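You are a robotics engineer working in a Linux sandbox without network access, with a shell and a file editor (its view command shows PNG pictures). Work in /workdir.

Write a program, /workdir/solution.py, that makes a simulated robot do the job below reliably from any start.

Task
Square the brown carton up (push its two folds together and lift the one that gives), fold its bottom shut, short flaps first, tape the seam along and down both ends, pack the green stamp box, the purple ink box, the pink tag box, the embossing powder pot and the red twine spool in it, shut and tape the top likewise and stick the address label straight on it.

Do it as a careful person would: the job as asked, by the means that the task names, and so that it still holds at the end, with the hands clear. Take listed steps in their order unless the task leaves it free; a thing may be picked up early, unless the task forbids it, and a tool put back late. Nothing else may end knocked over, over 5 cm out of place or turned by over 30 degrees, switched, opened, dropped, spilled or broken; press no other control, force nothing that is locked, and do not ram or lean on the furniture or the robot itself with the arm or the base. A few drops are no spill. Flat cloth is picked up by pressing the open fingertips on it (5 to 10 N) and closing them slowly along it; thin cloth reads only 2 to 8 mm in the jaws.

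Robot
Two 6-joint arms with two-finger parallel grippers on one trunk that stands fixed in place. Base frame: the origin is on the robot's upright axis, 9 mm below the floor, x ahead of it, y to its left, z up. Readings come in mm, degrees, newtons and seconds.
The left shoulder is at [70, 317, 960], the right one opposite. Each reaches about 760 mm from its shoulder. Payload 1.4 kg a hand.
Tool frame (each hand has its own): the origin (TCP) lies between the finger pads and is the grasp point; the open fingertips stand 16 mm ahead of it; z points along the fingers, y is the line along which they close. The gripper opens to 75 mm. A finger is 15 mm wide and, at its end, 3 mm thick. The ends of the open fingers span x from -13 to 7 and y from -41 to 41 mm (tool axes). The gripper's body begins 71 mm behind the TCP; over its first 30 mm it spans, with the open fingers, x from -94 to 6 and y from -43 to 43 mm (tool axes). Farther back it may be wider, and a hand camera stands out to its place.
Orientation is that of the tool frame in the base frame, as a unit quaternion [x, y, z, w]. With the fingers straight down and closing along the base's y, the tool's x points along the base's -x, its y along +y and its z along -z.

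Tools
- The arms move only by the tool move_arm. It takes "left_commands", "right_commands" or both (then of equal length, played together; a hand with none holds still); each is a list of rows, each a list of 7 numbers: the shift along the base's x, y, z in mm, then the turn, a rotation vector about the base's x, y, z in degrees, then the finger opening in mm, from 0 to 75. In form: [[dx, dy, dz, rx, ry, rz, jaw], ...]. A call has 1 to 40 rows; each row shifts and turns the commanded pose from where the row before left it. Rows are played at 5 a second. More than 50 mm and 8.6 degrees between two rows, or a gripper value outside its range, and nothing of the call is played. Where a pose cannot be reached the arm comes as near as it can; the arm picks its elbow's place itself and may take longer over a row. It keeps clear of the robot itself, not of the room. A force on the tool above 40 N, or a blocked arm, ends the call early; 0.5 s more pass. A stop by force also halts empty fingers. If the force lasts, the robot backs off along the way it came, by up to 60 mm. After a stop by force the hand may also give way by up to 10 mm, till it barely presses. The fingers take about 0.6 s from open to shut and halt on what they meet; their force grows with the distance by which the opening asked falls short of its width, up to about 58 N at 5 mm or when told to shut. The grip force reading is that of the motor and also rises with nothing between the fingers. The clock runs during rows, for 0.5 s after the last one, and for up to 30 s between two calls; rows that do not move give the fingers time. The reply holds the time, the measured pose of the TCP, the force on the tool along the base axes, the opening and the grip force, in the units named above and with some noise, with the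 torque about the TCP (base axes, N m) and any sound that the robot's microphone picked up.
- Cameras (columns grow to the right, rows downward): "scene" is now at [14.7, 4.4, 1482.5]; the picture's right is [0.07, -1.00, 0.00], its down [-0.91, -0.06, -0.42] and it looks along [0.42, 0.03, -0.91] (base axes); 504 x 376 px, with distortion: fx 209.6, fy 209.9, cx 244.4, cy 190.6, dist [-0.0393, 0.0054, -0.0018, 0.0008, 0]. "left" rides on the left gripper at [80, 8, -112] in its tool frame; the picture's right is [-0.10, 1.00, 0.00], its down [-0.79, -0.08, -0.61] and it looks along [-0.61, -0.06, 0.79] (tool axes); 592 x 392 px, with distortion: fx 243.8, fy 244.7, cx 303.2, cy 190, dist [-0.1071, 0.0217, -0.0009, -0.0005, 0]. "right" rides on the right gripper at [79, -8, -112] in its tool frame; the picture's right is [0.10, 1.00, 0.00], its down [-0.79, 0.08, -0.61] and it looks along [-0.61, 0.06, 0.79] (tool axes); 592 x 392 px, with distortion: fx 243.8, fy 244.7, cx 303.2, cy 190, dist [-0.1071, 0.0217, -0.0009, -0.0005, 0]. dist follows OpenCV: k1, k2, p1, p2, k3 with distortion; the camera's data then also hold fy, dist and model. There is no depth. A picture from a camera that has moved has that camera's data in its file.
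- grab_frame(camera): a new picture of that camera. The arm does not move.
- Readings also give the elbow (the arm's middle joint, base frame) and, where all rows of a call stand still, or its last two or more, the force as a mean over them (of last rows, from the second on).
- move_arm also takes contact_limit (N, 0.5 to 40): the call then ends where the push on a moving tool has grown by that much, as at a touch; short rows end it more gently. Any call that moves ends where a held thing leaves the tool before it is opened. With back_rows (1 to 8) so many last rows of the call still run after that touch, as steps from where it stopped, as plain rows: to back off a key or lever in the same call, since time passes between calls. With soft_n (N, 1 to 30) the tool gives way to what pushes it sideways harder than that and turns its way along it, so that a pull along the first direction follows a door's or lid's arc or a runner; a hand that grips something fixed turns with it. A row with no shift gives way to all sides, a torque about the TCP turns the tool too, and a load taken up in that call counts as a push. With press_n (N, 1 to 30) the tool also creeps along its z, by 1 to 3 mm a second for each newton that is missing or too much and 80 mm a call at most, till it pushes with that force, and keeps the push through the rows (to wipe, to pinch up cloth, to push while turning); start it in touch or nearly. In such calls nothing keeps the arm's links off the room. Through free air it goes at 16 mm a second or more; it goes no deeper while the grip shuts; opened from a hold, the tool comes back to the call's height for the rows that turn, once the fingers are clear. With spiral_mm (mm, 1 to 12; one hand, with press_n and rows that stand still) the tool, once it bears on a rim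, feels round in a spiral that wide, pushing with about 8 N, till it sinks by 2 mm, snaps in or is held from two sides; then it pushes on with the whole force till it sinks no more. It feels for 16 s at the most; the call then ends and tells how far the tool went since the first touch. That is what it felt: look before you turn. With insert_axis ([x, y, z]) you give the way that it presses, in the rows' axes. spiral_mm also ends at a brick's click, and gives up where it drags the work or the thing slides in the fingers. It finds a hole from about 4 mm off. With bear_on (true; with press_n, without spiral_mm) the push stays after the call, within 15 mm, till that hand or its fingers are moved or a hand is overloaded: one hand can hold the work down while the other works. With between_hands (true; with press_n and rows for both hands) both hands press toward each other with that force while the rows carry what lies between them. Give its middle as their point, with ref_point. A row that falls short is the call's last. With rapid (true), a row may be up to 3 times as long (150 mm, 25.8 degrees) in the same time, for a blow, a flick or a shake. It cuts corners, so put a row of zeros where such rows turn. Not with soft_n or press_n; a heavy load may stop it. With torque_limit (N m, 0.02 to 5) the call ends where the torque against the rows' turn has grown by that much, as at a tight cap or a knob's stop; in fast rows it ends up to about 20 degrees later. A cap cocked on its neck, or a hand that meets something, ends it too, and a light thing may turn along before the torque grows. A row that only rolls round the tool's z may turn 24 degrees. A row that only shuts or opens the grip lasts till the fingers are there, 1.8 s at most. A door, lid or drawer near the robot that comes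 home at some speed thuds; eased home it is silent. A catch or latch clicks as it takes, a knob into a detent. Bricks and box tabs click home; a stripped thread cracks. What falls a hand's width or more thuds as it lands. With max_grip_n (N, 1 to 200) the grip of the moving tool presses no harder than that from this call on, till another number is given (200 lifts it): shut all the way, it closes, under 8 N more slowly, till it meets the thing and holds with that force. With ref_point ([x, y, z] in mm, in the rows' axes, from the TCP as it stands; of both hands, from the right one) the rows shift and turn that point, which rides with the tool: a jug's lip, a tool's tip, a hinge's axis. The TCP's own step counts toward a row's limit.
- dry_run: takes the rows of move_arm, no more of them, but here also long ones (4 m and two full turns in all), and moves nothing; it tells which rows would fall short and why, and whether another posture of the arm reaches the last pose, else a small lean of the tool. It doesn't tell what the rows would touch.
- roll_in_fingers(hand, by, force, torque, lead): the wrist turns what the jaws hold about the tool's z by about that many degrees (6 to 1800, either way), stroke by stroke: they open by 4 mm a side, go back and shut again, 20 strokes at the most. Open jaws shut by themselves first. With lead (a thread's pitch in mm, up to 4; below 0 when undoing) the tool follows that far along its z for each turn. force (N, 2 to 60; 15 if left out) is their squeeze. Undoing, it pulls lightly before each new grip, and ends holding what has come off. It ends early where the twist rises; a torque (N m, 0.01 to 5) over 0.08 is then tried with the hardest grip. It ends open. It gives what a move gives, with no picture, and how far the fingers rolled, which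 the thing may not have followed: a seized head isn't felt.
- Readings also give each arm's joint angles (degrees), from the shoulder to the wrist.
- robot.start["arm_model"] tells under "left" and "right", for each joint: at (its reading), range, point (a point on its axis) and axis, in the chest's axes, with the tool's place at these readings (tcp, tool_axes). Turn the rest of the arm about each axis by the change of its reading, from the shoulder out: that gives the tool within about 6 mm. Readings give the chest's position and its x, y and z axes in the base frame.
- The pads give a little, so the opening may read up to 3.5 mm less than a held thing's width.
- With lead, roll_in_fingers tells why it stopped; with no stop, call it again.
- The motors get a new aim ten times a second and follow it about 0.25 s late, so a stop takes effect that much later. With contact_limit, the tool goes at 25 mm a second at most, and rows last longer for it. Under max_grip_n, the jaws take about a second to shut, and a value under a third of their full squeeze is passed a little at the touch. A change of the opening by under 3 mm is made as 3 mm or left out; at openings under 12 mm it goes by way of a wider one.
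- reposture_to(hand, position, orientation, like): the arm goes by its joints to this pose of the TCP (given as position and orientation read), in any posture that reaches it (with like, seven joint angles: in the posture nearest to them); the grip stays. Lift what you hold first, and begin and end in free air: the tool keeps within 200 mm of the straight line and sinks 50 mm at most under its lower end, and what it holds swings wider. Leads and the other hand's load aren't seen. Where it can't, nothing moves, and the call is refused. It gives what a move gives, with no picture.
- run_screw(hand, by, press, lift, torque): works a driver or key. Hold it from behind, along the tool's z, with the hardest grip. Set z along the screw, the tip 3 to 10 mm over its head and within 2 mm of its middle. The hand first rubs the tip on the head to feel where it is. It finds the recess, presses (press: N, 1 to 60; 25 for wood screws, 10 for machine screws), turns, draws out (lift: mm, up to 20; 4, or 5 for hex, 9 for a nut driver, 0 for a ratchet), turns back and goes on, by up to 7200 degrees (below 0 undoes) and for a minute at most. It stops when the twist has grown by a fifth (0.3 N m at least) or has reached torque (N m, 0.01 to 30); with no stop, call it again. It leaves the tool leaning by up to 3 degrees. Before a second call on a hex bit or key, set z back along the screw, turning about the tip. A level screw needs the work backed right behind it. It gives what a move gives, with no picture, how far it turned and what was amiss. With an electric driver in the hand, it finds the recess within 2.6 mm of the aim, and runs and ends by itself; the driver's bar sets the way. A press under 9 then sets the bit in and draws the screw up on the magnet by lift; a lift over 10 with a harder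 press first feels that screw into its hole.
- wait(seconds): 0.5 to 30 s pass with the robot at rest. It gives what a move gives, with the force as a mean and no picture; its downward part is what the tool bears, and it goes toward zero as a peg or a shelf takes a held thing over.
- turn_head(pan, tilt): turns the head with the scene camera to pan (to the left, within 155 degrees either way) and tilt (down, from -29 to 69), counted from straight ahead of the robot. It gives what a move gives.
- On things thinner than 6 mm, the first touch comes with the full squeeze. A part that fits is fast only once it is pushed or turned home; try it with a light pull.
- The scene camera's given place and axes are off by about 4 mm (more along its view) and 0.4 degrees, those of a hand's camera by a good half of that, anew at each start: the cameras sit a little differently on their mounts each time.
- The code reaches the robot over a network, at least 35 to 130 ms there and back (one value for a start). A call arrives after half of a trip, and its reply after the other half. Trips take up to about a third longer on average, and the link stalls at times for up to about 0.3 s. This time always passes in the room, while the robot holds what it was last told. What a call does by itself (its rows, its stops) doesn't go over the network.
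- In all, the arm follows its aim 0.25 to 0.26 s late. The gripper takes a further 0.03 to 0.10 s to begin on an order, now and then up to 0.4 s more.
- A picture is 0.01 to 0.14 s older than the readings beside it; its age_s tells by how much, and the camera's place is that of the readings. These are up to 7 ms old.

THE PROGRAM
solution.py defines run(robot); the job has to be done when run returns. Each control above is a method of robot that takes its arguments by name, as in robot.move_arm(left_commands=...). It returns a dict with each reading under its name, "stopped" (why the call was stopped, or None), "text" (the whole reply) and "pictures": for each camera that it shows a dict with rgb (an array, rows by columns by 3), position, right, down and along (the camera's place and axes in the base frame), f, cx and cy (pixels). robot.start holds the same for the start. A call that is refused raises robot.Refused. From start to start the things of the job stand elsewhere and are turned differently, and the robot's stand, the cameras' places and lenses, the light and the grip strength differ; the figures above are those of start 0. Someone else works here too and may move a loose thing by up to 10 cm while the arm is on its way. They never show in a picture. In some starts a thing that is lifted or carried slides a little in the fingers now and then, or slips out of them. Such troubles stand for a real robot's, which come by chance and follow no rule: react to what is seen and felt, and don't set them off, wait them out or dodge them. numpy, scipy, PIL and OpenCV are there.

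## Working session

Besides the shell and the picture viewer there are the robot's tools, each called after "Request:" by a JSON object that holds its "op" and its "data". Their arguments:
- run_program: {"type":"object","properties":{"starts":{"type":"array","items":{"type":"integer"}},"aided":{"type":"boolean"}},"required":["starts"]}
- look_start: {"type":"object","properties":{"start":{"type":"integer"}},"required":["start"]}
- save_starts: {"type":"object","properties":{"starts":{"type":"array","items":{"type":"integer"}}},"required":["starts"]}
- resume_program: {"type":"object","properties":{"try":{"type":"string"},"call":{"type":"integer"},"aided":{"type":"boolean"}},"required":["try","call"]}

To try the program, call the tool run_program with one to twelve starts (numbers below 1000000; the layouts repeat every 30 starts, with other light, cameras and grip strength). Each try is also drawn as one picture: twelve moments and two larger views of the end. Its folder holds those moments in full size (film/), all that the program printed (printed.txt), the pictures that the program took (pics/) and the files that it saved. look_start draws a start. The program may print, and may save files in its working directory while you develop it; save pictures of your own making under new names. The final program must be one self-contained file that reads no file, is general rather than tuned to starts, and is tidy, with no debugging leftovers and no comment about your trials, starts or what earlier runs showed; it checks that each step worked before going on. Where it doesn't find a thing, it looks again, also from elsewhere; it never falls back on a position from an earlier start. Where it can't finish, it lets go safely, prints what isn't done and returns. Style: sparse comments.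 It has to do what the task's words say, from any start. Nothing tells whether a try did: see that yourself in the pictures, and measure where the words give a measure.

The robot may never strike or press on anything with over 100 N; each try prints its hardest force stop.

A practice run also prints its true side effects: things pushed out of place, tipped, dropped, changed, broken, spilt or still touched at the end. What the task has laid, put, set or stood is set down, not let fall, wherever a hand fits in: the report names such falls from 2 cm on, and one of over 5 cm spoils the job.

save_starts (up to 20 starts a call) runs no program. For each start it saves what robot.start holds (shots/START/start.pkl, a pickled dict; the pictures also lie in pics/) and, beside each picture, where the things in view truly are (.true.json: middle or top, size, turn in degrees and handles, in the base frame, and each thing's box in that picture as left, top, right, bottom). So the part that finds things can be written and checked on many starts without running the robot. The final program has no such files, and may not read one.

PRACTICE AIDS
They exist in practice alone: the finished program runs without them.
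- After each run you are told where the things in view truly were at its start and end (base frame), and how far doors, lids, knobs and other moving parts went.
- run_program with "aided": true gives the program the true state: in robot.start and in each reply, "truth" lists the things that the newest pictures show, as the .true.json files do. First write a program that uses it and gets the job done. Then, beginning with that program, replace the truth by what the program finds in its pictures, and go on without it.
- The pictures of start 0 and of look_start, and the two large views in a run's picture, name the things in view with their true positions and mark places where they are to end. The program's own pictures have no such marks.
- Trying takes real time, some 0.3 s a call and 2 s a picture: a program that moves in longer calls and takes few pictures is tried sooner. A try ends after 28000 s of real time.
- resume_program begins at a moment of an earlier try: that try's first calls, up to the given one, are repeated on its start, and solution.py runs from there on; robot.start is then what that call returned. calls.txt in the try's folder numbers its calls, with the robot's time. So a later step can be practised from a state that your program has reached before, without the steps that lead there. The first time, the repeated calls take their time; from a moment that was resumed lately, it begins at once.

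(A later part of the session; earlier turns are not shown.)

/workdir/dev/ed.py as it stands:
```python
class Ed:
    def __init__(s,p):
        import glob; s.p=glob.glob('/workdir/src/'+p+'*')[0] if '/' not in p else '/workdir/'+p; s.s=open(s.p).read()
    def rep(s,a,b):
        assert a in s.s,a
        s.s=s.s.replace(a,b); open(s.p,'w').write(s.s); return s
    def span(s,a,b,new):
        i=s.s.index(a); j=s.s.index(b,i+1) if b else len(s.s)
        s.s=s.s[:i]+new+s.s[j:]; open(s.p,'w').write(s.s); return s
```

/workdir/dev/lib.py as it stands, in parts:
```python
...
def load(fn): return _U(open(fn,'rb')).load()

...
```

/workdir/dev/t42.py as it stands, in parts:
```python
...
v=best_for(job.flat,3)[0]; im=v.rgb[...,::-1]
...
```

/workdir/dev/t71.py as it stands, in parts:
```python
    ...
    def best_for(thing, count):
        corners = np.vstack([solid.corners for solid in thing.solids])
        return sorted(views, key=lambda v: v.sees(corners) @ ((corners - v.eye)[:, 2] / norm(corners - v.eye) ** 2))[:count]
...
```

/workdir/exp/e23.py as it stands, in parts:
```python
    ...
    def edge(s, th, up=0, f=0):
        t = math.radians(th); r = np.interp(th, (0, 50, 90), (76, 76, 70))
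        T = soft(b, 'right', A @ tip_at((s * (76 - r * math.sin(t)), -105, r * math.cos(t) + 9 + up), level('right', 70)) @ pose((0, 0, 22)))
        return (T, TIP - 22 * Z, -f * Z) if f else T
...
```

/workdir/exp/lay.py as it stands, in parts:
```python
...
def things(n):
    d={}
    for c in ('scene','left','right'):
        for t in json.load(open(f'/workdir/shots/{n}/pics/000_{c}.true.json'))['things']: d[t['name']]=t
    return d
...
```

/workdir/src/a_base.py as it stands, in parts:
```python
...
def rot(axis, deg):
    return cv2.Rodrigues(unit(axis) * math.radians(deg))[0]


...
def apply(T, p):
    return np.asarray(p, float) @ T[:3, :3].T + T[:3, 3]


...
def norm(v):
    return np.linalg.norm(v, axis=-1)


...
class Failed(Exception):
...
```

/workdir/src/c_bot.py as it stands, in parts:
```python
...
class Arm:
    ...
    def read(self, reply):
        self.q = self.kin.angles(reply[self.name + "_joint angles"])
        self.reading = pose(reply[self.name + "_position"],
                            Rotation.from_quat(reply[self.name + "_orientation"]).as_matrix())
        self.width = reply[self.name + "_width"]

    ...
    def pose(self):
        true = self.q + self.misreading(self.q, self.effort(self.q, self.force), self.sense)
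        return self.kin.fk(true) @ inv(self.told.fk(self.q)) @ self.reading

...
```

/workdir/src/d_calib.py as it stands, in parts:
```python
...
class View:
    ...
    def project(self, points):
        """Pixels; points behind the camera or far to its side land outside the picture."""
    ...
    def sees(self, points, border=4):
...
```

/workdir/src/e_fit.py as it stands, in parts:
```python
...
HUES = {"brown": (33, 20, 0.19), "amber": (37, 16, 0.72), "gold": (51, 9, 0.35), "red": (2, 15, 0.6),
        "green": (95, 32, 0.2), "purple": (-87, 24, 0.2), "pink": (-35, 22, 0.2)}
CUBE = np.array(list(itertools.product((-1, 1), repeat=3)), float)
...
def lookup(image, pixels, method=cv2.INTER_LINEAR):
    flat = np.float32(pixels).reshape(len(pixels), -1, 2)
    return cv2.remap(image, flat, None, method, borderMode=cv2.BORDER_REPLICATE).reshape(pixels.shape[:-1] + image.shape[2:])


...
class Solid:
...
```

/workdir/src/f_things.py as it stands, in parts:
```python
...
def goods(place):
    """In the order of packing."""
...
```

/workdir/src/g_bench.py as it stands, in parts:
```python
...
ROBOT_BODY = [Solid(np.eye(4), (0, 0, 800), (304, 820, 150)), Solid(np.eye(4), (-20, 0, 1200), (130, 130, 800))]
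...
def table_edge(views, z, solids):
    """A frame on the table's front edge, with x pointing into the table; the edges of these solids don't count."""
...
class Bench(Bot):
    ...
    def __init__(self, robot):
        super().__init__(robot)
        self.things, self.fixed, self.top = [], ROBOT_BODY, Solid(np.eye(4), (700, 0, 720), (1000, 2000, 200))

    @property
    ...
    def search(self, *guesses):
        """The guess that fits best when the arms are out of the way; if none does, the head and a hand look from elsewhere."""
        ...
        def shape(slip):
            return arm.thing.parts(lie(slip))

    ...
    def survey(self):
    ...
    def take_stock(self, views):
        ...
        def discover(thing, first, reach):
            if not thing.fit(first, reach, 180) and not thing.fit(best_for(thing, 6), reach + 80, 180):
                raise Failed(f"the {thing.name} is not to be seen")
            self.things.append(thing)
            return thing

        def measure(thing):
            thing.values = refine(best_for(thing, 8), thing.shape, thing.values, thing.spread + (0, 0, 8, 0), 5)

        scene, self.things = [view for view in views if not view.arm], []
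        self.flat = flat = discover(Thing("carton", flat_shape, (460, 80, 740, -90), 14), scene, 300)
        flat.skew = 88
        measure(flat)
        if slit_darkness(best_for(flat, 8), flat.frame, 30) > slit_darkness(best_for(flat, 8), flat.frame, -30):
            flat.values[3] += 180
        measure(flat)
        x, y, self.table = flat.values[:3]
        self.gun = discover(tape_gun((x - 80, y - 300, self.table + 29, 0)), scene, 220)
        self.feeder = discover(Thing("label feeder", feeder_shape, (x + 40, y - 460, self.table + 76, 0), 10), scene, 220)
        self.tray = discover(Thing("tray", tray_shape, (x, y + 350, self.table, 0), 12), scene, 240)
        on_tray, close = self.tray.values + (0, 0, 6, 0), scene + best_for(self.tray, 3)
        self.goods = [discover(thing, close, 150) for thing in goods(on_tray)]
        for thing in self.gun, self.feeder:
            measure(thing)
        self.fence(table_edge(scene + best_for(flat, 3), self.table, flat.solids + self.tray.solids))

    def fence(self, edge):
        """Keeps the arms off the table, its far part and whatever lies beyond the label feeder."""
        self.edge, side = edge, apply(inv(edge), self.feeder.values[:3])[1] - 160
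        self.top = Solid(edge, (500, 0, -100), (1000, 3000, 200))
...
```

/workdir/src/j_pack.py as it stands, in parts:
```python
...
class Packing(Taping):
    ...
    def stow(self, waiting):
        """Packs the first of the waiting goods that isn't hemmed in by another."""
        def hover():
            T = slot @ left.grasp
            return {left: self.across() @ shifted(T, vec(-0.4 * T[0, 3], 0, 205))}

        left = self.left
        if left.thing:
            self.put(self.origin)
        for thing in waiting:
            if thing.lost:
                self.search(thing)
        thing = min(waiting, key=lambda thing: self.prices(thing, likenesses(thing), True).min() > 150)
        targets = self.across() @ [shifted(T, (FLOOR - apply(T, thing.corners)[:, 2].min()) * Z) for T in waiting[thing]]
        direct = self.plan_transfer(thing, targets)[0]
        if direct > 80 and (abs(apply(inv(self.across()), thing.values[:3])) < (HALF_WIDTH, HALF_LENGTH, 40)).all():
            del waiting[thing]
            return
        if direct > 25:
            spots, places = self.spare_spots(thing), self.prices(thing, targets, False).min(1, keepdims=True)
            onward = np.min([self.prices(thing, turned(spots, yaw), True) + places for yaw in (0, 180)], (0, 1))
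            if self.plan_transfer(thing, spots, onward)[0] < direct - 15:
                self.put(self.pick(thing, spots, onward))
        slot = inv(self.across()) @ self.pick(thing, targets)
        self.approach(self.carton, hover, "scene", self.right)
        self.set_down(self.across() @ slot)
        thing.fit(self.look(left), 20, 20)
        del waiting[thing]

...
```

```bash
cd /workdir && python3 - <<'EOF'
exec(open('/workdir/dev/ed.py').read())
Ed('e_').rep('"pink": (-35, 22, 0.2)','"pink": (-37, 31, 0.14)')
Ed('g_').rep('''                raise Failed(f"the {thing.name} is not to be seen")
            self.things.append(thing)''','''                self.search(thing)
            self.things.append(thing)''').rep('''        on_tray, close = self.tray.values + (0, 0, 6, 0), scene + best_for(self.tray, 3)
        self.goods = [discover(thing, close, 150) for thing in goods(on_tray)]
        for thing in self.gun, self.feeder:
            measure(thing)
        self.fence(table_edge(scene + best_for(flat, 3), self.table, flat.solids + self.tray.solids))
''','''        for thing in self.gun, self.feeder:
            measure(thing)
        self.fence(table_edge(scene + best_for(flat, 3), self.table, flat.solids + self.tray.solids))
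        self.goods = goods(self.tray.values + (0, 0, 6, 0))
        for thing in self.goods:
            discover(thing, scene + best_for(self.tray, 3), 150)
''').rep('''        self.things, self.fixed, self.top = [], ROBOT_BODY, Solid(np.eye(4), (700, 0, 720), (1000, 2000, 200))
''','''        self.things, self.goods, self.table = [], [], 740
        self.fixed, self.top = ROBOT_BODY, Solid(np.eye(4), (700, 0, self.table - 20), (1000, 2000, 200))
''').rep("(460, 80, 740, -90)","(460, 80, self.table, -90)")
EOF
cat src/h_square.py
```

```text
# ---------------------------------------------------------------- handling the carton

FOLD = 180
FLAT_AREA = np.vstack([grid((-126, 126), range(-180, 181, 30), [0], [0]), grid(range(-100, 101, 25), (-180, 180), [0], [0]),
                       grid([0], (-54, 54), [0], [126])])
FLAT_FOLDS = grid([0], (-FOLD, FOLD), [0], [0])
LEAN = 20
BENDING_FORCES = (6, 11.5, 11, 9, 7.3, 6, 4, 1.7, -0.8), (0, -0.5, -1.5, -2.3, -2.7, -4, -6, -10.5, -5.3)
FOLDING_BACK = (132, 7.5), (115, 3.8), (100, 2.5), (85, 1.2), (70, 0)
WRIST_PLAY = grid(range(-30, 21, 2), range(-20, 46, 5))


def lack(room, wanted):
    return np.maximum(wanted - room, 0) ** 2


def leaning(arm, y, z, lean=LEAN):
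    """A fingertip at a fold, pointing down and inward; the fingers are a little apart."""
    return tip_at((0, y, z), rot(X, -arm.side * lean) @ DOWN, TIP + (3 - 5 * arm.side) * Y)


def slanted(az, pitch):
    """Fingers pointing along az and down by pitch, the camera under them."""
    return rot(Z, az) @ rot(Y, pitch - 90) @ DOWN


def level(arm, az, dip):
    """Fingers pointing along az and down by dip, one above the other, the camera on the arm's inner side."""
    return rot(Z, az) @ axes(rot(Y, dip) @ X, -arm.side * Y)


def folder(arm, angle, off=0, force=0):
    """The fingertips on the outside of a short flap, about the carton's rim."""
    s, c = sincos(angle)
    normal, r = unit((0, arm.side * c, max(s, 0))), 58 if angle > 0 else FLAP
    p = vec(-6, arm.side * (104 - r * s), r * c + 55 - r) + (4 + off) * normal
    return tip_at(p, rot(X, -15 * arm.side) @ slanted(0, 74)), -force * normal


class Handling(Bench):
    def table_room(self, balls):
        """Millimetres between these balls and the other things, as seen from above."""
        posts = [Solid(s.pose, 0 * Z, 2 * s.half + 999 * Z, form=s.form) for s in self.obstacles(self.carton) if s not in self.fixed]
        return clearance(balls, posts + self.fixed)

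    @cached_property
    def station(self):
        """The work place: near both arms, with room to turn the carton; its x halves the angle between the arms."""
        spots = grid(range(380, 600, 5), range(-200, 360, 5), [self.table], [134])
        cost = lack(self.table_room(spots[:, None]), 25)
        cost += lack(self.depth(spots), 125) + lack(spots[:, 0], 440)
        x, y, _, _ = spots[(cost + norm(spots[:, :2] - (455, 15)) ** 2 / 100).argmin()]
        return frame(x, y, self.table, np.mean([arm.bearing((x, y)) for arm in self.arms]))

    def best_place(self, poses, yaw, price=lambda F: 0):
        """The frame near the station in which the arms best reach these poses, given about the carton's rim."""
        steps = grid(range(-60, 100, 12), range(-96, 100, 12), [0], range(-20, 21, 4))
        F = frame(*(steps + (*self.station[:2, 3], self.carton.rim, yaw)).T)
        cost = price(F) + norm(steps / (20, 20, 1, 5)) ** 2 + lack(self.depth(F[:, :3, 3]), 115) + lack(F[:, 0, 3], 435)
        cost += lack(self.table_room(carried(F, grid([0], [0], [-100], [134]))), 15)
        for arm, T in poses:
            q, margin = arm.kin.solve(F @ T)
            room = arm.room(q, self.obstacles(self.carton), jaw=0)
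            cost += lack(margin, 12) + lack(room, 20) / 4 + 3 * lack(room, 6)
        log("  place", cost.min(), steps[cost.argmin()])
        return F[cost.argmin()]

    def across(self):
        """The carton's frame with y along its length and x away from the robot."""
        F = frame(*self.carton.values[:2], self.table, self.carton.values[3] + 90)
        return F if F[:3, 0] @ self.station[:3, 0] > 0 else turned(F, 180)

    def slide_at(self, F):
        """How far the left fold is to travel while the carton opens."""
        return np.clip(75 - dot(self.station[:3, 3] - F[..., :3, 3], F[..., :3, 1]), 0, 130)

    def lay_out(self):
        """Drags the flat carton to where both hands have room at its folds."""
        def frames(places):
            return frame(places[..., 0], places[..., 1], self.table, places[..., 2])

        def room(places):
            F = frames(places)
            return np.minimum(self.table_room(carried(F, FLAT_AREA)), self.depth(F[..., :3, 3]) - 55)

        solids, (x, y, _) = self.obstacles(self.carton), self.station[:3, 3]
        for tolerance in range(10, 130, 15):
            here = vec(*self.carton.values[:2], wrap(self.carton.values[3] + 90))
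            places = np.vstack([here, grid(x + np.arange(-90, 70, 15), y + np.arange(-140, 210, 7), range(-28, 37, 4))])
            F, wanted = frames(places), vec([4], [12])
            tube = F[:, :3, 3] + (75 - self.slide_at(F))[:, None] * F[:, :3, 1]
            cost = (norm(tube - self.station[:3, 3]) / 20) ** 2 + ((places[:, 2] - heading(self.station)) / 7) ** 2
            cost = cost + lack(room(places), wanted) + lack(self.depth(carried(F, FLAT_FOLDS)).min(-1) - 40, wanted)
            for arm in self.arms:
                q, margin = arm.kin.solve(F @ leaning(arm, arm.side * (FOLD + 9), 5))
                cost += 2 * lack(arm.room(q, solids, jaw=8 - 8 * arm.side), wanted) + lack(2 * margin, wanted + 4)
                cost += lack((tube + 110 * arm.side * F[:, :3, 1])[:, 0] - 365, wanted)
            best = cost[1].argmin()
            if cost[0, 0] < cost[0, best] + tolerance:
                return
            path = detour(here, places[best], lambda places: [room(places)], vec(30, 30, 8), 16)[0]
            self.drag(frames(path[:1 + math.ceil(20 / (1 + abs(path[-1, 2] - here[2]) // 55))]))
        raise Failed("the flat carton does not slide into place")

    def drag(self, path):
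        def press(arm, F, up=0):
            p = apply(F, arm.side * spot + (11 + up) * Z)
            return tip_at(p, slanted(arm.bearing(p), 78))

        def stroke(arm):
            poses = [press(arm, F) for F in path]
            pulls = [2.5 * unit(apply(B, TIP) - apply(A, TIP) + 1e-3) for A, B in zip(poses, poses[1:])]
            return [(T, pull - 6 * Z) for T, pull in zip(poses[:1] + poses + poses[-1:], [0] + pulls + [pulls[-1], 0])]

        flat = self.carton
        spot = rot(Z, heading(self.station) - heading(path[len(path) // 2])) @ (92 * Y)
        self.approach(flat, lambda: {arm: press(arm, turned(flat.frame, 90), 60) for arm in self.arms})
        if norm(flat.values[:2] - path[0][:2, 3]) < 12:
            self.both(lambda arm: [press(arm, path[0])], speed=15)
            self.both(stroke, speed=10)
            self.both(lambda arm: [press(arm, path[-1]), press(arm, path[-1], 90)], speed=20)
            flat.values[:4] = *path[-1][:3, 3], heading(path[-1]) - 90
            self.find(flat)

    def fold_at(self, arm):
        """Where this arm's fingertip meets its fold, along the carton and above the table."""
        s, c = sincos(self.carton.skew)
        return arm.side * (105 + 77 * s), 2.5 if arm is self.left else 1.2 + 150 * c

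    def span(self):
        return norm(self.left.tip - self.right.tip)

    def crack(self, jaw, squeeze):
        """Pushes the folds together with the right one held up; False if a fingertip misses its fold."""
        def at(arm, out, up, push=0, down=0):
            y, z = self.fold_at(arm)
            F = self.across()
            return F @ leaning(arm, y + arm.side * out, z + up + error.get(arm, 0)), -push * arm.side * F[:3, 1] - down * Z

        (left, right), error, flat = self.arms, {}, self.carton is self.flat
        self.approach(self.carton, lambda: {arm: at(arm, 12, 55)[0] for arm in self.arms}, jaw=20)
        left.jaw, right.jaw, weight = 4, jaw, {left: 2.5, right: 2.5 * flat}
        self.both(lambda arm: [at(arm, 8, 10)] * 2, speed=15)
        self.settle(left, right, times=1)
        self.both(lambda arm: [at(arm, 8, 0, 0, weight[arm])] * 2, speed=5)
        error = {arm: arm.tip[2] - apply(arm.goal, TIP)[2] for arm in self.arms if weight[arm]}
        if max(error.values()) > 5.5:
            return False
        self.both(lambda arm: [at(arm, 0, 0, push, weight[arm]) for push in (1, 3, 5, 7)], speed=4)
        least = norm(np.subtract(*map(self.fold_at, self.arms))) - 3
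        log("  touch", *error.values(), self.span() - least - 3, left.width, right.width)
        if self.span() > least and self.carton.skew > 80:
            pushes, lift = (7, squeeze, squeeze, squeeze, squeeze, 11), max(23 - self.fold_at(right)[1], 4)
            self.move({left: [at(left, 0, 0, push, 2.5 - push / 16) for push in pushes],
                       right: [at(right, 0, lift, push, push / 13 - 0.6) for push in pushes]}, 5)
            log("  squeezed", right.tip[2] - self.table, self.span() - least - 3, left.width, right.width)
        return self.span() > least

    def bend(self):
        """Lifts the right fold till the carton is square, and on so that the creases set. Returns where the left fold ends."""
        def shift(angle):
            return slide * np.clip((angle - 36) / 54, 0, 1)

        def hands(angle):
            (s, c), fold = sincos(angle), y - shift(angle)
            push = vec(0, *(np.interp(angle, (2, 8, 20, 36, 50, 75, 90, 100, 140), force) for force in BENDING_FORCES))
            brace = vec(0, -push[1] - min(shift(angle) / 2, 2.5), -2.5)
            return {left: (F @ leaning(left, fold, 2, np.interp(angle, (25, 88), (LEAN, 33))), F[:3, :3] @ brace),
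                    right: (F @ leaning(right, fold - 212 - 150 * c, 3 + 150 * s, np.interp(angle, (20, 50, 90, 140), (LEAN, 35, 35, 25))),
                            F[:3, :3] @ push)}

        def play(first, last, *arms, pace=3):
            angles = np.linspace(first, last, 2 + round(abs(last - first) / pace))
            done = self.move({arm: [hands(angle)[arm] for angle in angles] for arm in arms})
            log("  bend", last, apply(inv(F), left.tip), apply(inv(F), right.tip), span - self.span())
            return done

        def opening():
            return math.degrees(math.asin(np.clip((right.tip[2] - self.table) / 150, 0.15, 0.98)))

        (left, right), F, span = self.arms, self.across(), self.span()
        start = opening()
        y, slide, gives = apply(inv(F), left.tip)[1] - 2, self.slide_at(F) * (start < 40), True
        if start < 20:
            gives, start = play(start, 36, left, right) and 8 < span - self.span() < 50, 36
        for pace in 3, 1.5, 1:
            done = play(start, 90 if gives else 2, left, right, pace=pace)
            if done or left.tip[2] > self.table + 12:
                break
            start = opening()
            y = apply(inv(F), left.tip)[1] - 2 + shift(start)
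        risen = done and right.tip[2] > self.table + 140
        y, slide = apply(inv(F), left.tip)[1] - 2, 0
        if risen:
            self.go(left, *[F @ leaning(left, y + out, up, 33) for out, up in ((6, 5), (15, 40), (85, 150), (130, 220))], speed=25)
            play(92, 149, right)
            self.go(right, right.pose, shifted(right.pose, 50 * Z), speed=4)
            self.go(right, shifted(right.goal, 70 * (Z - F[:3, 1])), speed=15)
        else:
            self.back_off(F)
        return y

    def back_off(self, F):
        self.both(lambda arm: [(arm.pose, arm.force / 2), arm.pose, shifted(arm.pose, 8 * arm.side * F[:3, 1] + 2 * Z)], speed=5)
        self.both(lambda arm: [shifted(arm.goal, 6 * arm.side * F[:3, 1] + 60 * Z), F @ leaning(arm, 260 * arm.side, 200)], speed=20)

    def recognise(self, *guesses):
        """Takes the carton to be as in the first guess that fits the pictures well, or else as in the best."""
        views = self.look()
        best = next((guess for guess in guesses if guess.fit(views, 60, 25) and guess.score > 0.6), None)
        self.things[0] = best or self.search(*guesses)
        if self.carton.skew > 86:
            self.flat.values, self.things[0] = self.carton.values[:4], self.flat

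    def square(self):
        for jaw, squeeze in (16, 19), (13, 20), (16, 22), (19, 22), (16, 25), (13, 25), (16, 28):
            if self.carton.skew > 68:
                self.lay_out()
            if self.crack(jaw, squeeze):
                y = self.bend()
            else:
                y = apply(inv(self.across()), self.left.tip)[1]
                self.back_off(self.across())
            F = self.across()
            guesses = [Carton((*apply(F, (y - 3 - HALF_LENGTH - HALF_WIDTH * sincos(skew)[0]) * Y), heading(F) - 90, skew))
                       for skew in (3, 25, 50, 68, 80)]
            self.things[0] = guesses[0]
            self.recognise(*guesses, self.flat)
            if self.carton.skew < 8:
                return
        raise Failed("the carton does not open")

    def wrist(self, arm, F, half, up=0):
        """The best pose, and its cost, for fingertips on an upright wall half a span to the arm's side of a frame.

        They grip only while the fingers are nearly level; the hand rolls as the frame tilts."""
        inward = -arm.side * F[:3, 1]
        p = F[:3, 3] - half * inward + up * Z
        square_on = -arm.side * wrap(azimuth(inward) - arm.bearing(p))
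        swing, twist = (WRIST_PLAY + (np.interp(square_on, (-10, 55, 125), (12, 38, 74)), azimuth((F[2, 2], -F[2, 0])))).T
        T = frame(*p, arm.bearing(p) - arm.side * swing) @ pose(R=level(arm, 0, 13)) @ frame(0, 0, 0, -arm.side * twist) @ pose(-TIP)
        q, margin = arm.kin.solve(T)
        lacks = lack(margin, 10) + lack(arm.room(q, self.obstacles(self.carton), jaw=0), 12) + lack(60 - abs(square_on - swing), 0)
        best = (lacks + norm(WRIST_PLAY / (5, 8)) ** 2).argmin()
        return T[best], lacks[best]

    def clamp(self, half, path_of, force=5):
        """Presses a fingertip on each of two opposite walls and carries the point between them through some frames."""
        def at(arm, F, push=0, out=0, up=0):
            return self.wrist(arm, F, half + BOARD + out, up)[0], -push * arm.side * F[:3, 1]

        def hover():
            F = path_of()[0]
            return {arm: at(arm, F, 0, 32, 25)[0] for arm in self.arms}

        self.approach(self.carton, hover, "scene")
        first, *_, last = path = path_of()
        self.both(lambda arm: [at(arm, first, 0, 14)], speed=18)
        self.both(lambda arm: [at(arm, first, push) for push in (0, 1.5, 3, force)], speed=5)
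        self.both(lambda arm: [at(arm, F, force) for F in path], speed=11, turn=3.2)
        log("  clamp", *[apply(inv(last), arm.tip) for arm in self.arms])
        self.both(lambda arm: [at(arm, last, push) for push in (force, 3, 1.5, 0)] + [at(arm, last, 0, 20), at(arm, last, 0, 32, 25)], speed=12)

    def roll(self, grip, edge, beyond, lying, bottom_shut):
        """Tips the carton over its far edge, so that its middle ends that far beyond the edge; True if it went over."""
        def path():
            for ahead in range(0, 120, 15):
                self.planned = self.station @ pose(ahead * X)
                A, B = self.across() @ pose(edge * X), self.planned @ pose(-beyond * X)
                frames = [blend(A, B, min(a / (top - 12), 1), 0 * X) @ swung(a) for a in range(0, 91, 5)]
                on_table = self.depth(apply(B, grid([0], (-HALF_LENGTH, HALF_LENGTH), [0]))).min() > 22
                if on_table and all(self.wrist(arm, F, HALF_LENGTH + BOARD)[1] < 50 for F in frames[4::2] for arm in self.arms):
                    break
            return frames

        def swung(angle):
            slack, twist = (np.interp(angle, (0, top - 35, top + 5, 90), course) for course in ((0, 4, 12, 4), (0, 0, 60, 20)))
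            return pose(rot(Y, angle) @ lever + slack * Z, rot(Y, twist))

        lever = vec(grip[0] - edge, 0, grip[1])
        top = azimuth((lever[2], -lever[0]))
        self.clamp(HALF_LENGTH, path)
        rolled = Carton((*self.planned[:3, 3], heading(self.station) + 90, 0), lying, bottom_shut)
        self.carton.values[:3] = apply(self.planned, (grip[1] - beyond - grip[0]) * X)
        self.recognise(rolled, self.carton)
        return self.carton is rolled

    def stand_up(self):
        if self.carton.skew > 9:
            self.square()
        if not self.roll((-35, 83), 125, 78, lying=False, bottom_shut=False):
            raise Failed("the carton does not tip onto its flaps")

    def faces(self, seam, place, slack):
        return norm(self.carton.values[:2] - place[:2]) < slack[0] and abs(seam - self.carton.values[3]) < slack[1]

    def face(self, seam, place=None, slack=(10, 3.5)):
        """Turns and slides the standing carton till its seam has this heading and its middle this place."""
        def path():
            now = carton.values[3]
            left = seam - now
            start = wrap(now - heading(self.station) + np.clip(left, -90, 90) / 2, 90) - np.clip(left, -90, 90) / 2
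            start = start if abs(start) <= 57 else wrap(start, 90)
            self.planned = np.clip(start + left, -52, 52) - start
            A = frame(*carton.values[:2], carton.rim - 24, heading(self.station) + start)
            B = frame(*place[:2], carton.rim - 24, heading(A) + self.planned)
            return [A] + [shifted(blend(A, B, s), 3 * Z) for s in np.linspace(0, 1, 9)] + [B]

        carton, place = self.carton, self.station[:3, 3] if place is None else place
        for _ in range(7):
            if self.faces(seam, place, slack):
                return
            on_ends = abs(wrap(heading(path()[0]) - carton.values[3], 180)) > 45
            self.clamp(HALF_LENGTH if on_ends else HALF_WIDTH, path)
            carton.values[:4] = *place[:2], self.table, carton.values[3] + self.planned
            self.find(carton, "scene")
        raise Failed("the carton does not turn into place")

    def rim_frame(self):
        F = self.across()
        F[2, 3] = self.carton.rim
        return F

    def flap_toward(self, way):
        return round((azimuth(way) - self.carton.values[3]) / 90) % 4

    def spread_long_flaps(self):
        """Bends them outward a little; one that leans inward bars the short flaps' way."""
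        def at(arm, out, up=0, force=0):
            F = self.rim_frame()
            return F @ tip_at((-arm.side * out, 0, 54 + up), slanted(7 - 75 * arm.side, 50)), -force * arm.side * F[:3, 0]

        self.approach(self.carton, lambda: {arm: at(arm, 54, 50)[0] for arm in self.arms}, "scene")
        self.both(lambda arm: [at(arm, 54), at(arm, 66), at(arm, 84, 0, 5.5), at(arm, 84, 0, 5.5)], speed=12)
        log("  spread", *[apply(inv(self.rim_frame()), arm.tip) for arm in self.arms]); self.look("scene"); log(_true("carton"))
        self.both(lambda arm: [at(arm, 66), at(arm, 66, 70)], speed=12)
        self.carton.flaps[1::2] = -3
        self.park()
        self.find(self.carton, loose=range(4))
        self.face_robot()

    def fold_short_flaps(self):
        def at(*stage):
            F, (T, force) = self.rim_frame(), folder(*stage)
            return F @ T, F[:3, :3] @ force

        def now(arm):
            return self.carton.flaps[self.flap_toward(arm.side * self.station[:3, 1])]

        def stroke(arm, first, last):
            return [at(arm, a, 0, np.interp(a, (now(arm), now(arm) + 45, 132), (0, 4, 7.5)))
                    for a in np.maximum(np.linspace(first, last, 10), now(arm))]

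        barred = self.carton.flaps[1::2].max() > 2.5
        for _ in range(4):
            if barred:
                self.spread_long_flaps()
            self.approach(self.carton, lambda: {arm: at(arm, now(arm), 35)[0] for arm in self.arms}, "scene")
            self.both(lambda arm: [at(arm, now(arm), 8)] + stroke(arm, now(arm), 42), speed=14)
            log("  short", *[apply(inv(self.rim_frame()), arm.tip) for arm in self.arms], self.span())
            barred = self.span() > 185
            if not barred:
                self.both(lambda arm: stroke(arm, 51, 132) + [at(arm, a, 0, f) for a, f in FOLDING_BACK], speed=14)
            self.both(lambda arm: [arm.pose, shifted(arm.pose, 80 * Z + 60 * arm.side * self.station[:3, 1])], speed=25)
            self.carton.flaps[::2] = 0 if barred else 67
            self.find(self.carton, loose=range(4))
            if self.carton.flaps[::2].min() > 57:
                return
        raise Failed("the short flaps do not stay folded")

    def face_robot(self):
        yaw = self.carton.values[3]
        self.face(yaw + wrap(heading(self.station) + 90 - yaw, 180), slack=(25, 8))

    def fold_long_flap(self, far):
        """Presses the flap's corner down with the right hand's flank."""
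        def at(angle, up=0, force=0):
            s, c = sincos(angle)
            r = np.interp(angle, (50, 90), (76, 70))
            p = (76 - r * s, -105, r * c + 9 + up) if far else (r * s - 88, -105, r * c + 11 + up)
            return F @ tip_at(p, level(right, 70, 12), right.point), -force * Z

        right, F = self.right, self.rim_frame()
        i = self.flap_toward(F[:3, 0] * (1 if far else -1))
        now, right.point = self.carton.flaps[i], TIP - (22 if far else 30) * Z
        self.reach({right: at(now, 30)[0]}, 0)
        self.go(right, at(now, 8), at(now), at(now, 0, 10),
                *[at(a, 0, np.interp(a, (0, 12, 25, 42, 70), (11, 15, 15, 11.5, 6.5))) for a in np.linspace(now, 90, 18)], speed=10)
        down = right.tip[2] < self.carton.rim + 35
        log("  long", apply(inv(F), right.tip))
        self.go(right, *[at(a, 4) for a in np.linspace(90, 30, 8)], at(20, 35), speed=15)
        right.point, self.carton.flaps[i] = TIP, 42 if down else now

    def fold_flaps(self):
        def holder(z):
            F, (s, _) = self.rim_frame(), sincos(carton.flaps)
            gap = FLAP / 2 * (s[2] - s[0]) * carton.frame[:3, 0]
            return shifted(F @ tip_at((-28, 0, z), slanted(0, 72)), gap)

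        carton, left = self.carton, self.left
        self.fold_short_flaps()
        for _ in range(4):
            self.face_robot()
            far = self.flap_toward(self.station[:3, 0])
            if carton.flaps[far] < 32:
                self.approach(carton, lambda: {left: holder(110), self.right: self.rim_frame() @ tip_at((60, -170, 125), level(self.right, 70, 12))})
                self.go(left, holder(45), speed=20, jaw=75)
                self.settle(left)
                self.go(left, (holder(-8), -3 * Z), speed=10)
                log("  holder", apply(inv(self.rim_frame()), left.tip))
                self.fold_long_flap(True)
                self.go(left, holder(110), shifted(holder(130), 150 * self.station[:3, 1]), speed=18)
                self.find(carton, loose=range(4))
            if carton.flaps[far] >= 32:
                self.fold_long_flap(False)
                self.find(carton, loose=range(4))
            if carton.flaps[1::2].min() >= 32:
                return
        raise Failed("the long flaps do not stay folded")
```

```bash
cd /workdir && cat src/j_pack.py src/k_label.py
```

```text
# ---------------------------------------------------------------- packing

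FLOOR = 7


def grasps_of(thing):
    """Poses of the tool in the thing's frame, each with the width gripped and a price for being awkward."""
    length, width, height = np.ptp(thing.corners, axis=0)
    ways = [(0, width, 0)] + [(90, length, 40)] * bool(width + 5 < length < 68)
    return [(tip_at(max(height - 20, 5) * Z, rot(Z, turn) @ rot(Y, tilt) @ DOWN), span, price + ((tilt - 8) / 8) ** 2)
            for turn, span, price in ways for tilt in range(-45, 26, 5)]


def likenesses(thing):
    return thing.frame @ frame(0, 0, 0, np.arange(0, 360, thing.period or 15))


def splayer(arm, angle, up=0):
    s, c = sincos(angle)
    return tip_at((-20, arm.side * (100 + 55 * s), 55 * c + up), slanted(0, 80 - 5 * arm.side))


def slots(across, places, leans):
    """Where a thing may be let go in the carton, tilted with the hand so that the wrist clears the far flap."""
    return [pose((across, side * along, 0), rot(Y, -lean) @ rot(Z, turn))
            for along in places for side in (1, -1) for lean in leans for turn in (90, -90)]


class Packing(Taping):
    def splay(self, arm, other):
        """Bends a short flap outward, to make room for the hand, while the other hand holds the carton back."""
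        carton, i = self.carton, self.flap_toward(arm.side * self.across()[:3, 1])
        self.approach(carton, lambda: {hand: self.rim_frame() @ splayer(hand, -15, 55) for hand in self.arms}, "scene")
        F, angles = self.rim_frame(), range(-15, 91, 7)
        pushes, stay = [np.clip(0.5 + a / 4, 0, 6.5) * arm.side * rot(X, -arm.side * a) @ Y for a in angles], F @ splayer(other, 0, -55)
        self.move({arm: [F @ splayer(arm, -15)], other: [F @ splayer(other, -15), stay]}, 15)
        self.move({arm: [(F @ splayer(arm, a), F[:3, :3] @ push) for a, push in zip(angles, pushes)],
                   other: [(stay, -push[1] * F[:3, 1]) for push in pushes]}, 15)
        self.move({arm: [F @ splayer(arm, a) for a in range(80, 0, -14)] + [F @ splayer(arm, 10, 70)],
                   other: [stay] * 3 + [F @ splayer(other, -10, up) for up in range(-30, 70, 30)]}, 15)
        carton.flaps[i] = -45
        self.park(self.right)
        self.find(carton, "scene", self.right, loose=(0, 2))
        if carton.flaps[i] > -32:
            raise Failed("a short flap does not stay open")

    def prices(self, thing, poses, picking):
        """For each grasp and each of these poses, how awkward it is to pick the thing up or to set it down there."""
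        left, rows = self.left, []
        solids = self.obstacles(thing, self.tray, self.carton) + self.carton.solids[:4] + self.carton.solids[5::2]
        crowding = lack(clearance(carried(poses, as_balls(thing.corners)), solids), 7)
        for grasp, width, awkward in grasps_of(thing):
            q, margin = left.kin.solve(poses @ grasp)
            room = left.room(q, solids, jaw=min(width + 22 * picking, 75))
            rows.append(lack(room, 7) + 3 * lack(margin, 7) + (0 if picking else awkward + crowding))
        return np.array(rows)

    def plan_transfer(self, thing, targets, onward=0):
        """The cheapest way to take the thing to one of these poses: price, pick, grasp, width and target."""
        alike = likenesses(thing)
        picks, places = self.prices(thing, alike, True), self.prices(thing, targets, False) + onward
        totals = picks.min(1) + places.min(1)
        i = totals.argmin()
        return totals[i], alike[picks[i].argmin()], *grasps_of(thing)[i][:2], targets[places[i].argmin()]

    def pick(self, thing, targets, onward=0):
        left = self.left

        def hover():
            self.plan = _, pick, grasp, width, _ = self.plan_transfer(thing, targets, onward)
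            left.jaw, self.turn = min(width + 22, 75), heading(pick) - heading(thing.frame)
            return {left: shifted(pick @ grasp, 75 * Z + 25 * (pick @ grasp)[:3, 0])}

        self.approach(thing, hover, left, jaw=None)
        price, _, grasp, width, target = self.plan
        log("  plan", thing.name, price, to_rotvec(grasp[:3, :3] @ DOWN.T), apply(inv(self.across()), target[:3, 3]))
        T = turned(thing.frame, self.turn) @ grasp
        self.go(left, shifted(T, 38 * Z), speed=18)
        self.settle(left)
        if not (self.go(left, T, speed=8) and -5 < self.grip(left, 0, max_grip_n=10) - width < 3):
            self.grip(left, min(width + 22, 75))
            self.go(left, shifted(T, 85 * Z), speed=12)
            raise Failed(f"the {thing.name} cannot be gripped")
        log("  gripped", left.width, apply(inv(T), left.pose[:3, 3]))
        left.hold(thing, grasp @ pose(apply(inv(T), left.pose[:3, 3]) * (1, 0, 1)))
        self.origin = T @ inv(grasp)
        self.go(left, shifted(T, 90 * Z), speed=16)
        return target

    def set_down(self, target):
        left, thing, width = self.left, self.left.thing, self.left.width
        T = target @ left.grasp
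        above = shifted(T, 50 * Z + 35 * target[:3, 2] * (1, 1, 0))
        start = left.goal
        self.go(left, above, speed=16)
        self.settle(left, times=1)
        self.go(left, shifted(T, 8 * Z), (T, -1.2 * Z), speed=7)
        log("  set", left.pose[:3, 3] - T[:3, 3], left.width)
        if left.pose[2, 3] > T[2, 3] + 12:
            self.go(left, above, start, speed=12)
            self.gauge(left, "scene", left)
            raise Failed(f"the {thing.name} cannot be set down")
        left.release()
        self.grip(left, min(width + 12, 75))
        self.go(left, T, above, start, speed=14)
        thing.values = vec(*target[:2, 3], apply(target, thing.corners)[:, 2].min(), heading(target))

    def put(self, target):
        self.reach({self.left: shifted(target @ self.left.grasp, 90 * Z)})
        self.set_down(target)

    def spare_spots(self, thing):
        """Poses on the tray and to its right where a thing may be set down for a better hold of it."""
        steps = grid(range(-255, 256, 30), range(-285, 286, 30), [0], range(0, 360, 30))
        on_tray = (abs(carried(frame(*steps.T), as_balls(thing.corners))[..., :2]) < (81, 134)).all((1, 2))
        spots = self.tray.frame @ frame(*(steps + np.outer(on_tray, (0, 0, 6, 0))).T)
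        p = spots[:, :3, 3]
        beside = (abs(steps[:, :2]) > (140, 194)).any(1) & ((p - self.tray.values[:3]) @ self.edge[:3, 1] < 60) & (self.depth(p) > 50)
        near = (abs(norm((p - self.left.kin.base)[:, :2]) - 370) < 125) & (norm(p - self.carton.values[:3]) > 170)
        return np.concatenate([spots[near & (on_tray | beside)], [thing.frame]])

    def stow(self, waiting):
        """Packs the first of the waiting goods that isn't hemmed in by another."""
        def hover():
            T = slot @ left.grasp
            return {left: self.across() @ shifted(T, vec(-0.4 * T[0, 3], 0, 205))}

        left = self.left
        if left.thing:
            self.put(self.origin)
        for thing in waiting:
            if thing.lost:
                self.search(thing)
        thing = min(waiting, key=lambda thing: self.prices(thing, likenesses(thing), True).min() > 150)
        targets = self.across() @ [shifted(T, (FLOOR - apply(T, thing.corners)[:, 2].min()) * Z) for T in waiting[thing]]
        direct = self.plan_transfer(thing, targets)[0]
        if direct > 80 and (abs(apply(inv(self.across()), thing.values[:3])) < (HALF_WIDTH, HALF_LENGTH, 40)).all():
            del waiting[thing]
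            return
        if direct > 25:
            spots, places = self.spare_spots(thing), self.prices(thing, targets, False).min(1, keepdims=True)
            onward = np.min([self.prices(thing, turned(spots, yaw), True) + places for yaw in (0, 180)], (0, 1))
            if self.plan_transfer(thing, spots, onward)[0] < direct - 15:
                self.put(self.pick(thing, spots, onward))
        slot = inv(self.across()) @ self.pick(thing, targets)
        self.approach(self.carton, hover, "scene", self.right)
        self.set_down(self.across() @ slot)
        thing.fit(self.look(left), 20, 20)
        del waiting[thing]

    def pack(self):
        def crowding(F):
            tips = carried(F, grid((-76, 0, 76), [160], [50], [0]))
            return lack(np.min([norm(tips[..., :2] - thing.values[:2]).min(-1) for thing in self.goods], 0), 125) / 8

        left, right = self.arms
        poses = [(arm, splayer(arm, angle, up)) for arm in self.arms for angle, up in ((-15, 55), (90, 0))]
        poses += [(left, slot @ tip_at(20 * Z, rot(Y, 10) @ DOWN)) for slot in slots(0, [64], [10])[::3]]
        place = self.best_place(poses, left.bearing(self.station[:3, 3]), crowding)
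        yaw = self.carton.values[3]
        self.face(yaw + wrap(heading(place) + 90 - yaw, 180), place[:3, 3], (14, 6))
        self.insist(self.splay, left, right)
        self.insist(self.splay, right, left)
        far, middle, ends = slots(49, (40, 48, 56), (20, 24)), slots(-3, (0, 8), (7, 10, 13)), slots(-3, (64, 72), (7, 10, 13))
        waiting = dict(zip(self.goods, (far, far, ends, ends, middle)))
        while waiting:
            self.insist(self.stow, waiting)
        self.things = [thing for thing in self.things if thing not in self.goods]


# ---------------------------------------------------------------- the label

LABEL_END, PINCH = -57, 17
LAYING = (-20, 66), (-24, 58), (-32, 44), (-39, 28), (-43, 14), (-44, 8)


def pincher(arm, along, up, dip, swing):
    """Fingers above and below the label's end, swung to the arm's inner side in the plane of their pads."""
    return tip_at((along, 0, up), level(arm, 0, dip) @ rot(Y, -swing))


class Labelling(Packing):
    def laying(self, along, up):
        return pincher(self.right, along, up, 30, self.swing)

    def label_spot(self):
        return self.along() @ pose((0, -35, 2))

    def dab(self, x, y, up, force=0):
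        return self.label_spot() @ tip_at((x, y, up), slanted(-90, 60)), -force * Z

    def take_label(self):
        """Pinches the end that stands out over the feeder, peels the label off and holds it over the carton."""
        def at(along, up, dip=44):
            return feeder.frame @ pincher(right, LABEL_END + along, up, dip, self.swing)

        def cost(swing):
            poses = [pincher(right, LABEL_END + along, up, dip, swing) for along, up, dip in ((-15, 80, 48), (-15, 0, 48), (PINCH, 0, 44))]
            q, margin = right.kin.solve(feeder.frame @ poses)
            return lack(right.room(q, self.obstacles(feeder), jaw=30).min(), 22) + lack(margin.min(), 12) + (swing / 5) ** 2

        def hover():
            self.swing = min(range(-20, 31, 2), key=cost)
            log("  swing", self.swing, cost(self.swing))
            return {right: at(-15, 80, 48)}

        (left, right), feeder = self.arms, self.feeder
        self.approach(feeder, hover, "scene", right, jaw=30)
        self.go(right, at(-15, 0, 48), speed=15)
        self.settle(right)
        self.go(right, at(PINCH, 0), speed=6)
        self.grip(right, 0, max_grip_n=200)
        pinch = LABEL_END + PINCH
        right.hold(Thing("address label", label_shape, feeder.values, 8), pincher(right, pinch, 0, -11, self.swing), pinch * X)
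        self.go(right, at(PINCH + 3, 20), at(PINCH + 14, 45), at(PINCH + 32, 80), at(PINCH + 32, 125), speed=7)
        self.approach(self.carton, lambda: {right: self.label_spot() @ self.laying(-20, 105), left: self.dab(30, 70, 150)[0]}, "scene", left)
        if self.gauge(right, "scene", left, droop=8) < 0.2:
            right.release()
            raise Failed("the label does not come off the feeder")

    def stick_label(self):
        """Lays the label down from its far end on; the left hand pins it, and presses it on all over."""
        self.insist(self.take_label)
        (left, right), label, dab, F = self.arms, self.right.thing, self.dab, self.label_spot()
        lies = self.laying(*LAYING[0]) @ inv(right.grasp)
        F = F @ inv(frame(0, lies[1, 3], 0, azimuth(lies[:3, 1]) - 90))
        self.go(right, F @ self.laying(-20, 85), speed=10)
        self.settle(right)
        self.go(right, *[F @ self.laying(*stage) for stage in LAYING], speed=4)
        self.go(left, dab(25, 0, 30), speed=25)
        self.go(left, dab(25, 0, 2), dab(25, 0, 0, 5), speed=8)
        right.release()
        self.grip(right, 12)
        self.go(right, F @ self.laying(-85, 10), speed=5)
        self.go(right, F @ self.laying(-130, 60), speed=20)
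        dabs = [dab(x, y, *stage) for x, y in grid((42, 0, -42), (-23, 23)) for stage in ((12,), (1,), (0, 5), (0, 5), (1,), (12,))]
        self.go(left, dab(25, 0, 1), dab(25, 0, 12), *dabs, speed=14)
        self.go(left, dab(30, 150, 90))
        self.park()
        self.find(self.carton, "scene")
        label.values = vec(*self.label_spot()[:3, 3], heading(self.along()))
        self.find(label, "scene", right)
        lies = inv(self.along()) @ label.frame
        log("  label", lies[:3, 3], heading(lies))
        if abs(heading(lies)) > 8 or (abs(apply(lies, label.corners)) > (END, HALF_WIDTH + 5, 10)).any():
            raise Failed("the label does not lie straight on the carton")
```

```bash
cd /workdir; python3 -m pyflakes --version; python3 -m pylint --version
```

```text
python3.13: No module named pyflakes
python3.13: No module named pylint
```

```bash
cd /workdir; ls v | head -50
```

```text
a.png
b.png
m.png
```

```bash
cd /workdir && cat > dev/t72.py <<'EOF'
exec(open('/workdir/dev/lib.py').read())
# rectified leaflet from the closest pictures of a run
d='runs/076_start94'; job=load(d+'/state1.pkl')[0]
views=load(d+'/survey.pkl')
for f in sorted(glob.glob(d+'/f*_*.pkl'))[9:]:
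    views+=[v for v in load(f)[2] if v.rgb.shape[1]!=504]
P=job.edge@pose((455,0,0),rot(Y,12))
ys,zs=np.linspace(330,-330,1100),np.linspace(330,-10,566)
pts=apply(P,np.stack(np.broadcast_arrays(0,ys[None],zs[:,None]),-1))
c=pts[120:480:40,380:720:40].reshape(-1,3)
best=sorted(views,key=lambda v:-(v.sees(c)*(-(v.eye-c)@P[:3,0])/norm(v.eye-c)**3).sum())[:2]
cv2.imwrite('v/m.png',np.vstack([lookup(np.ascontiguousarray(v.rgb[...,::-1]),v.project(pts),cv2.INTER_CUBIC) for v in best]))
print([v.eye for v in best])
EOF
OMP_NUM_THREADS=1 python3 dev/t72.py; ls runs | head -14; ls runs/002*/ runs/003*/ | head -40
```

```text
[array([419.4,  51.6, 966.2]), array([427.3, -91.9, 932.8])]
003_start0
004_start0
005_start0
005_start11
005_start9
006_start9
007_start9
008_start9
009_start9
010_start9
011_start9
012_start9
013_start9
014_start9
runs/003_start0/:
calls.txt
film
film.png
pics
printed.txt
solution.pyls: cannot access 'runs/002*/': No such file or directory
```

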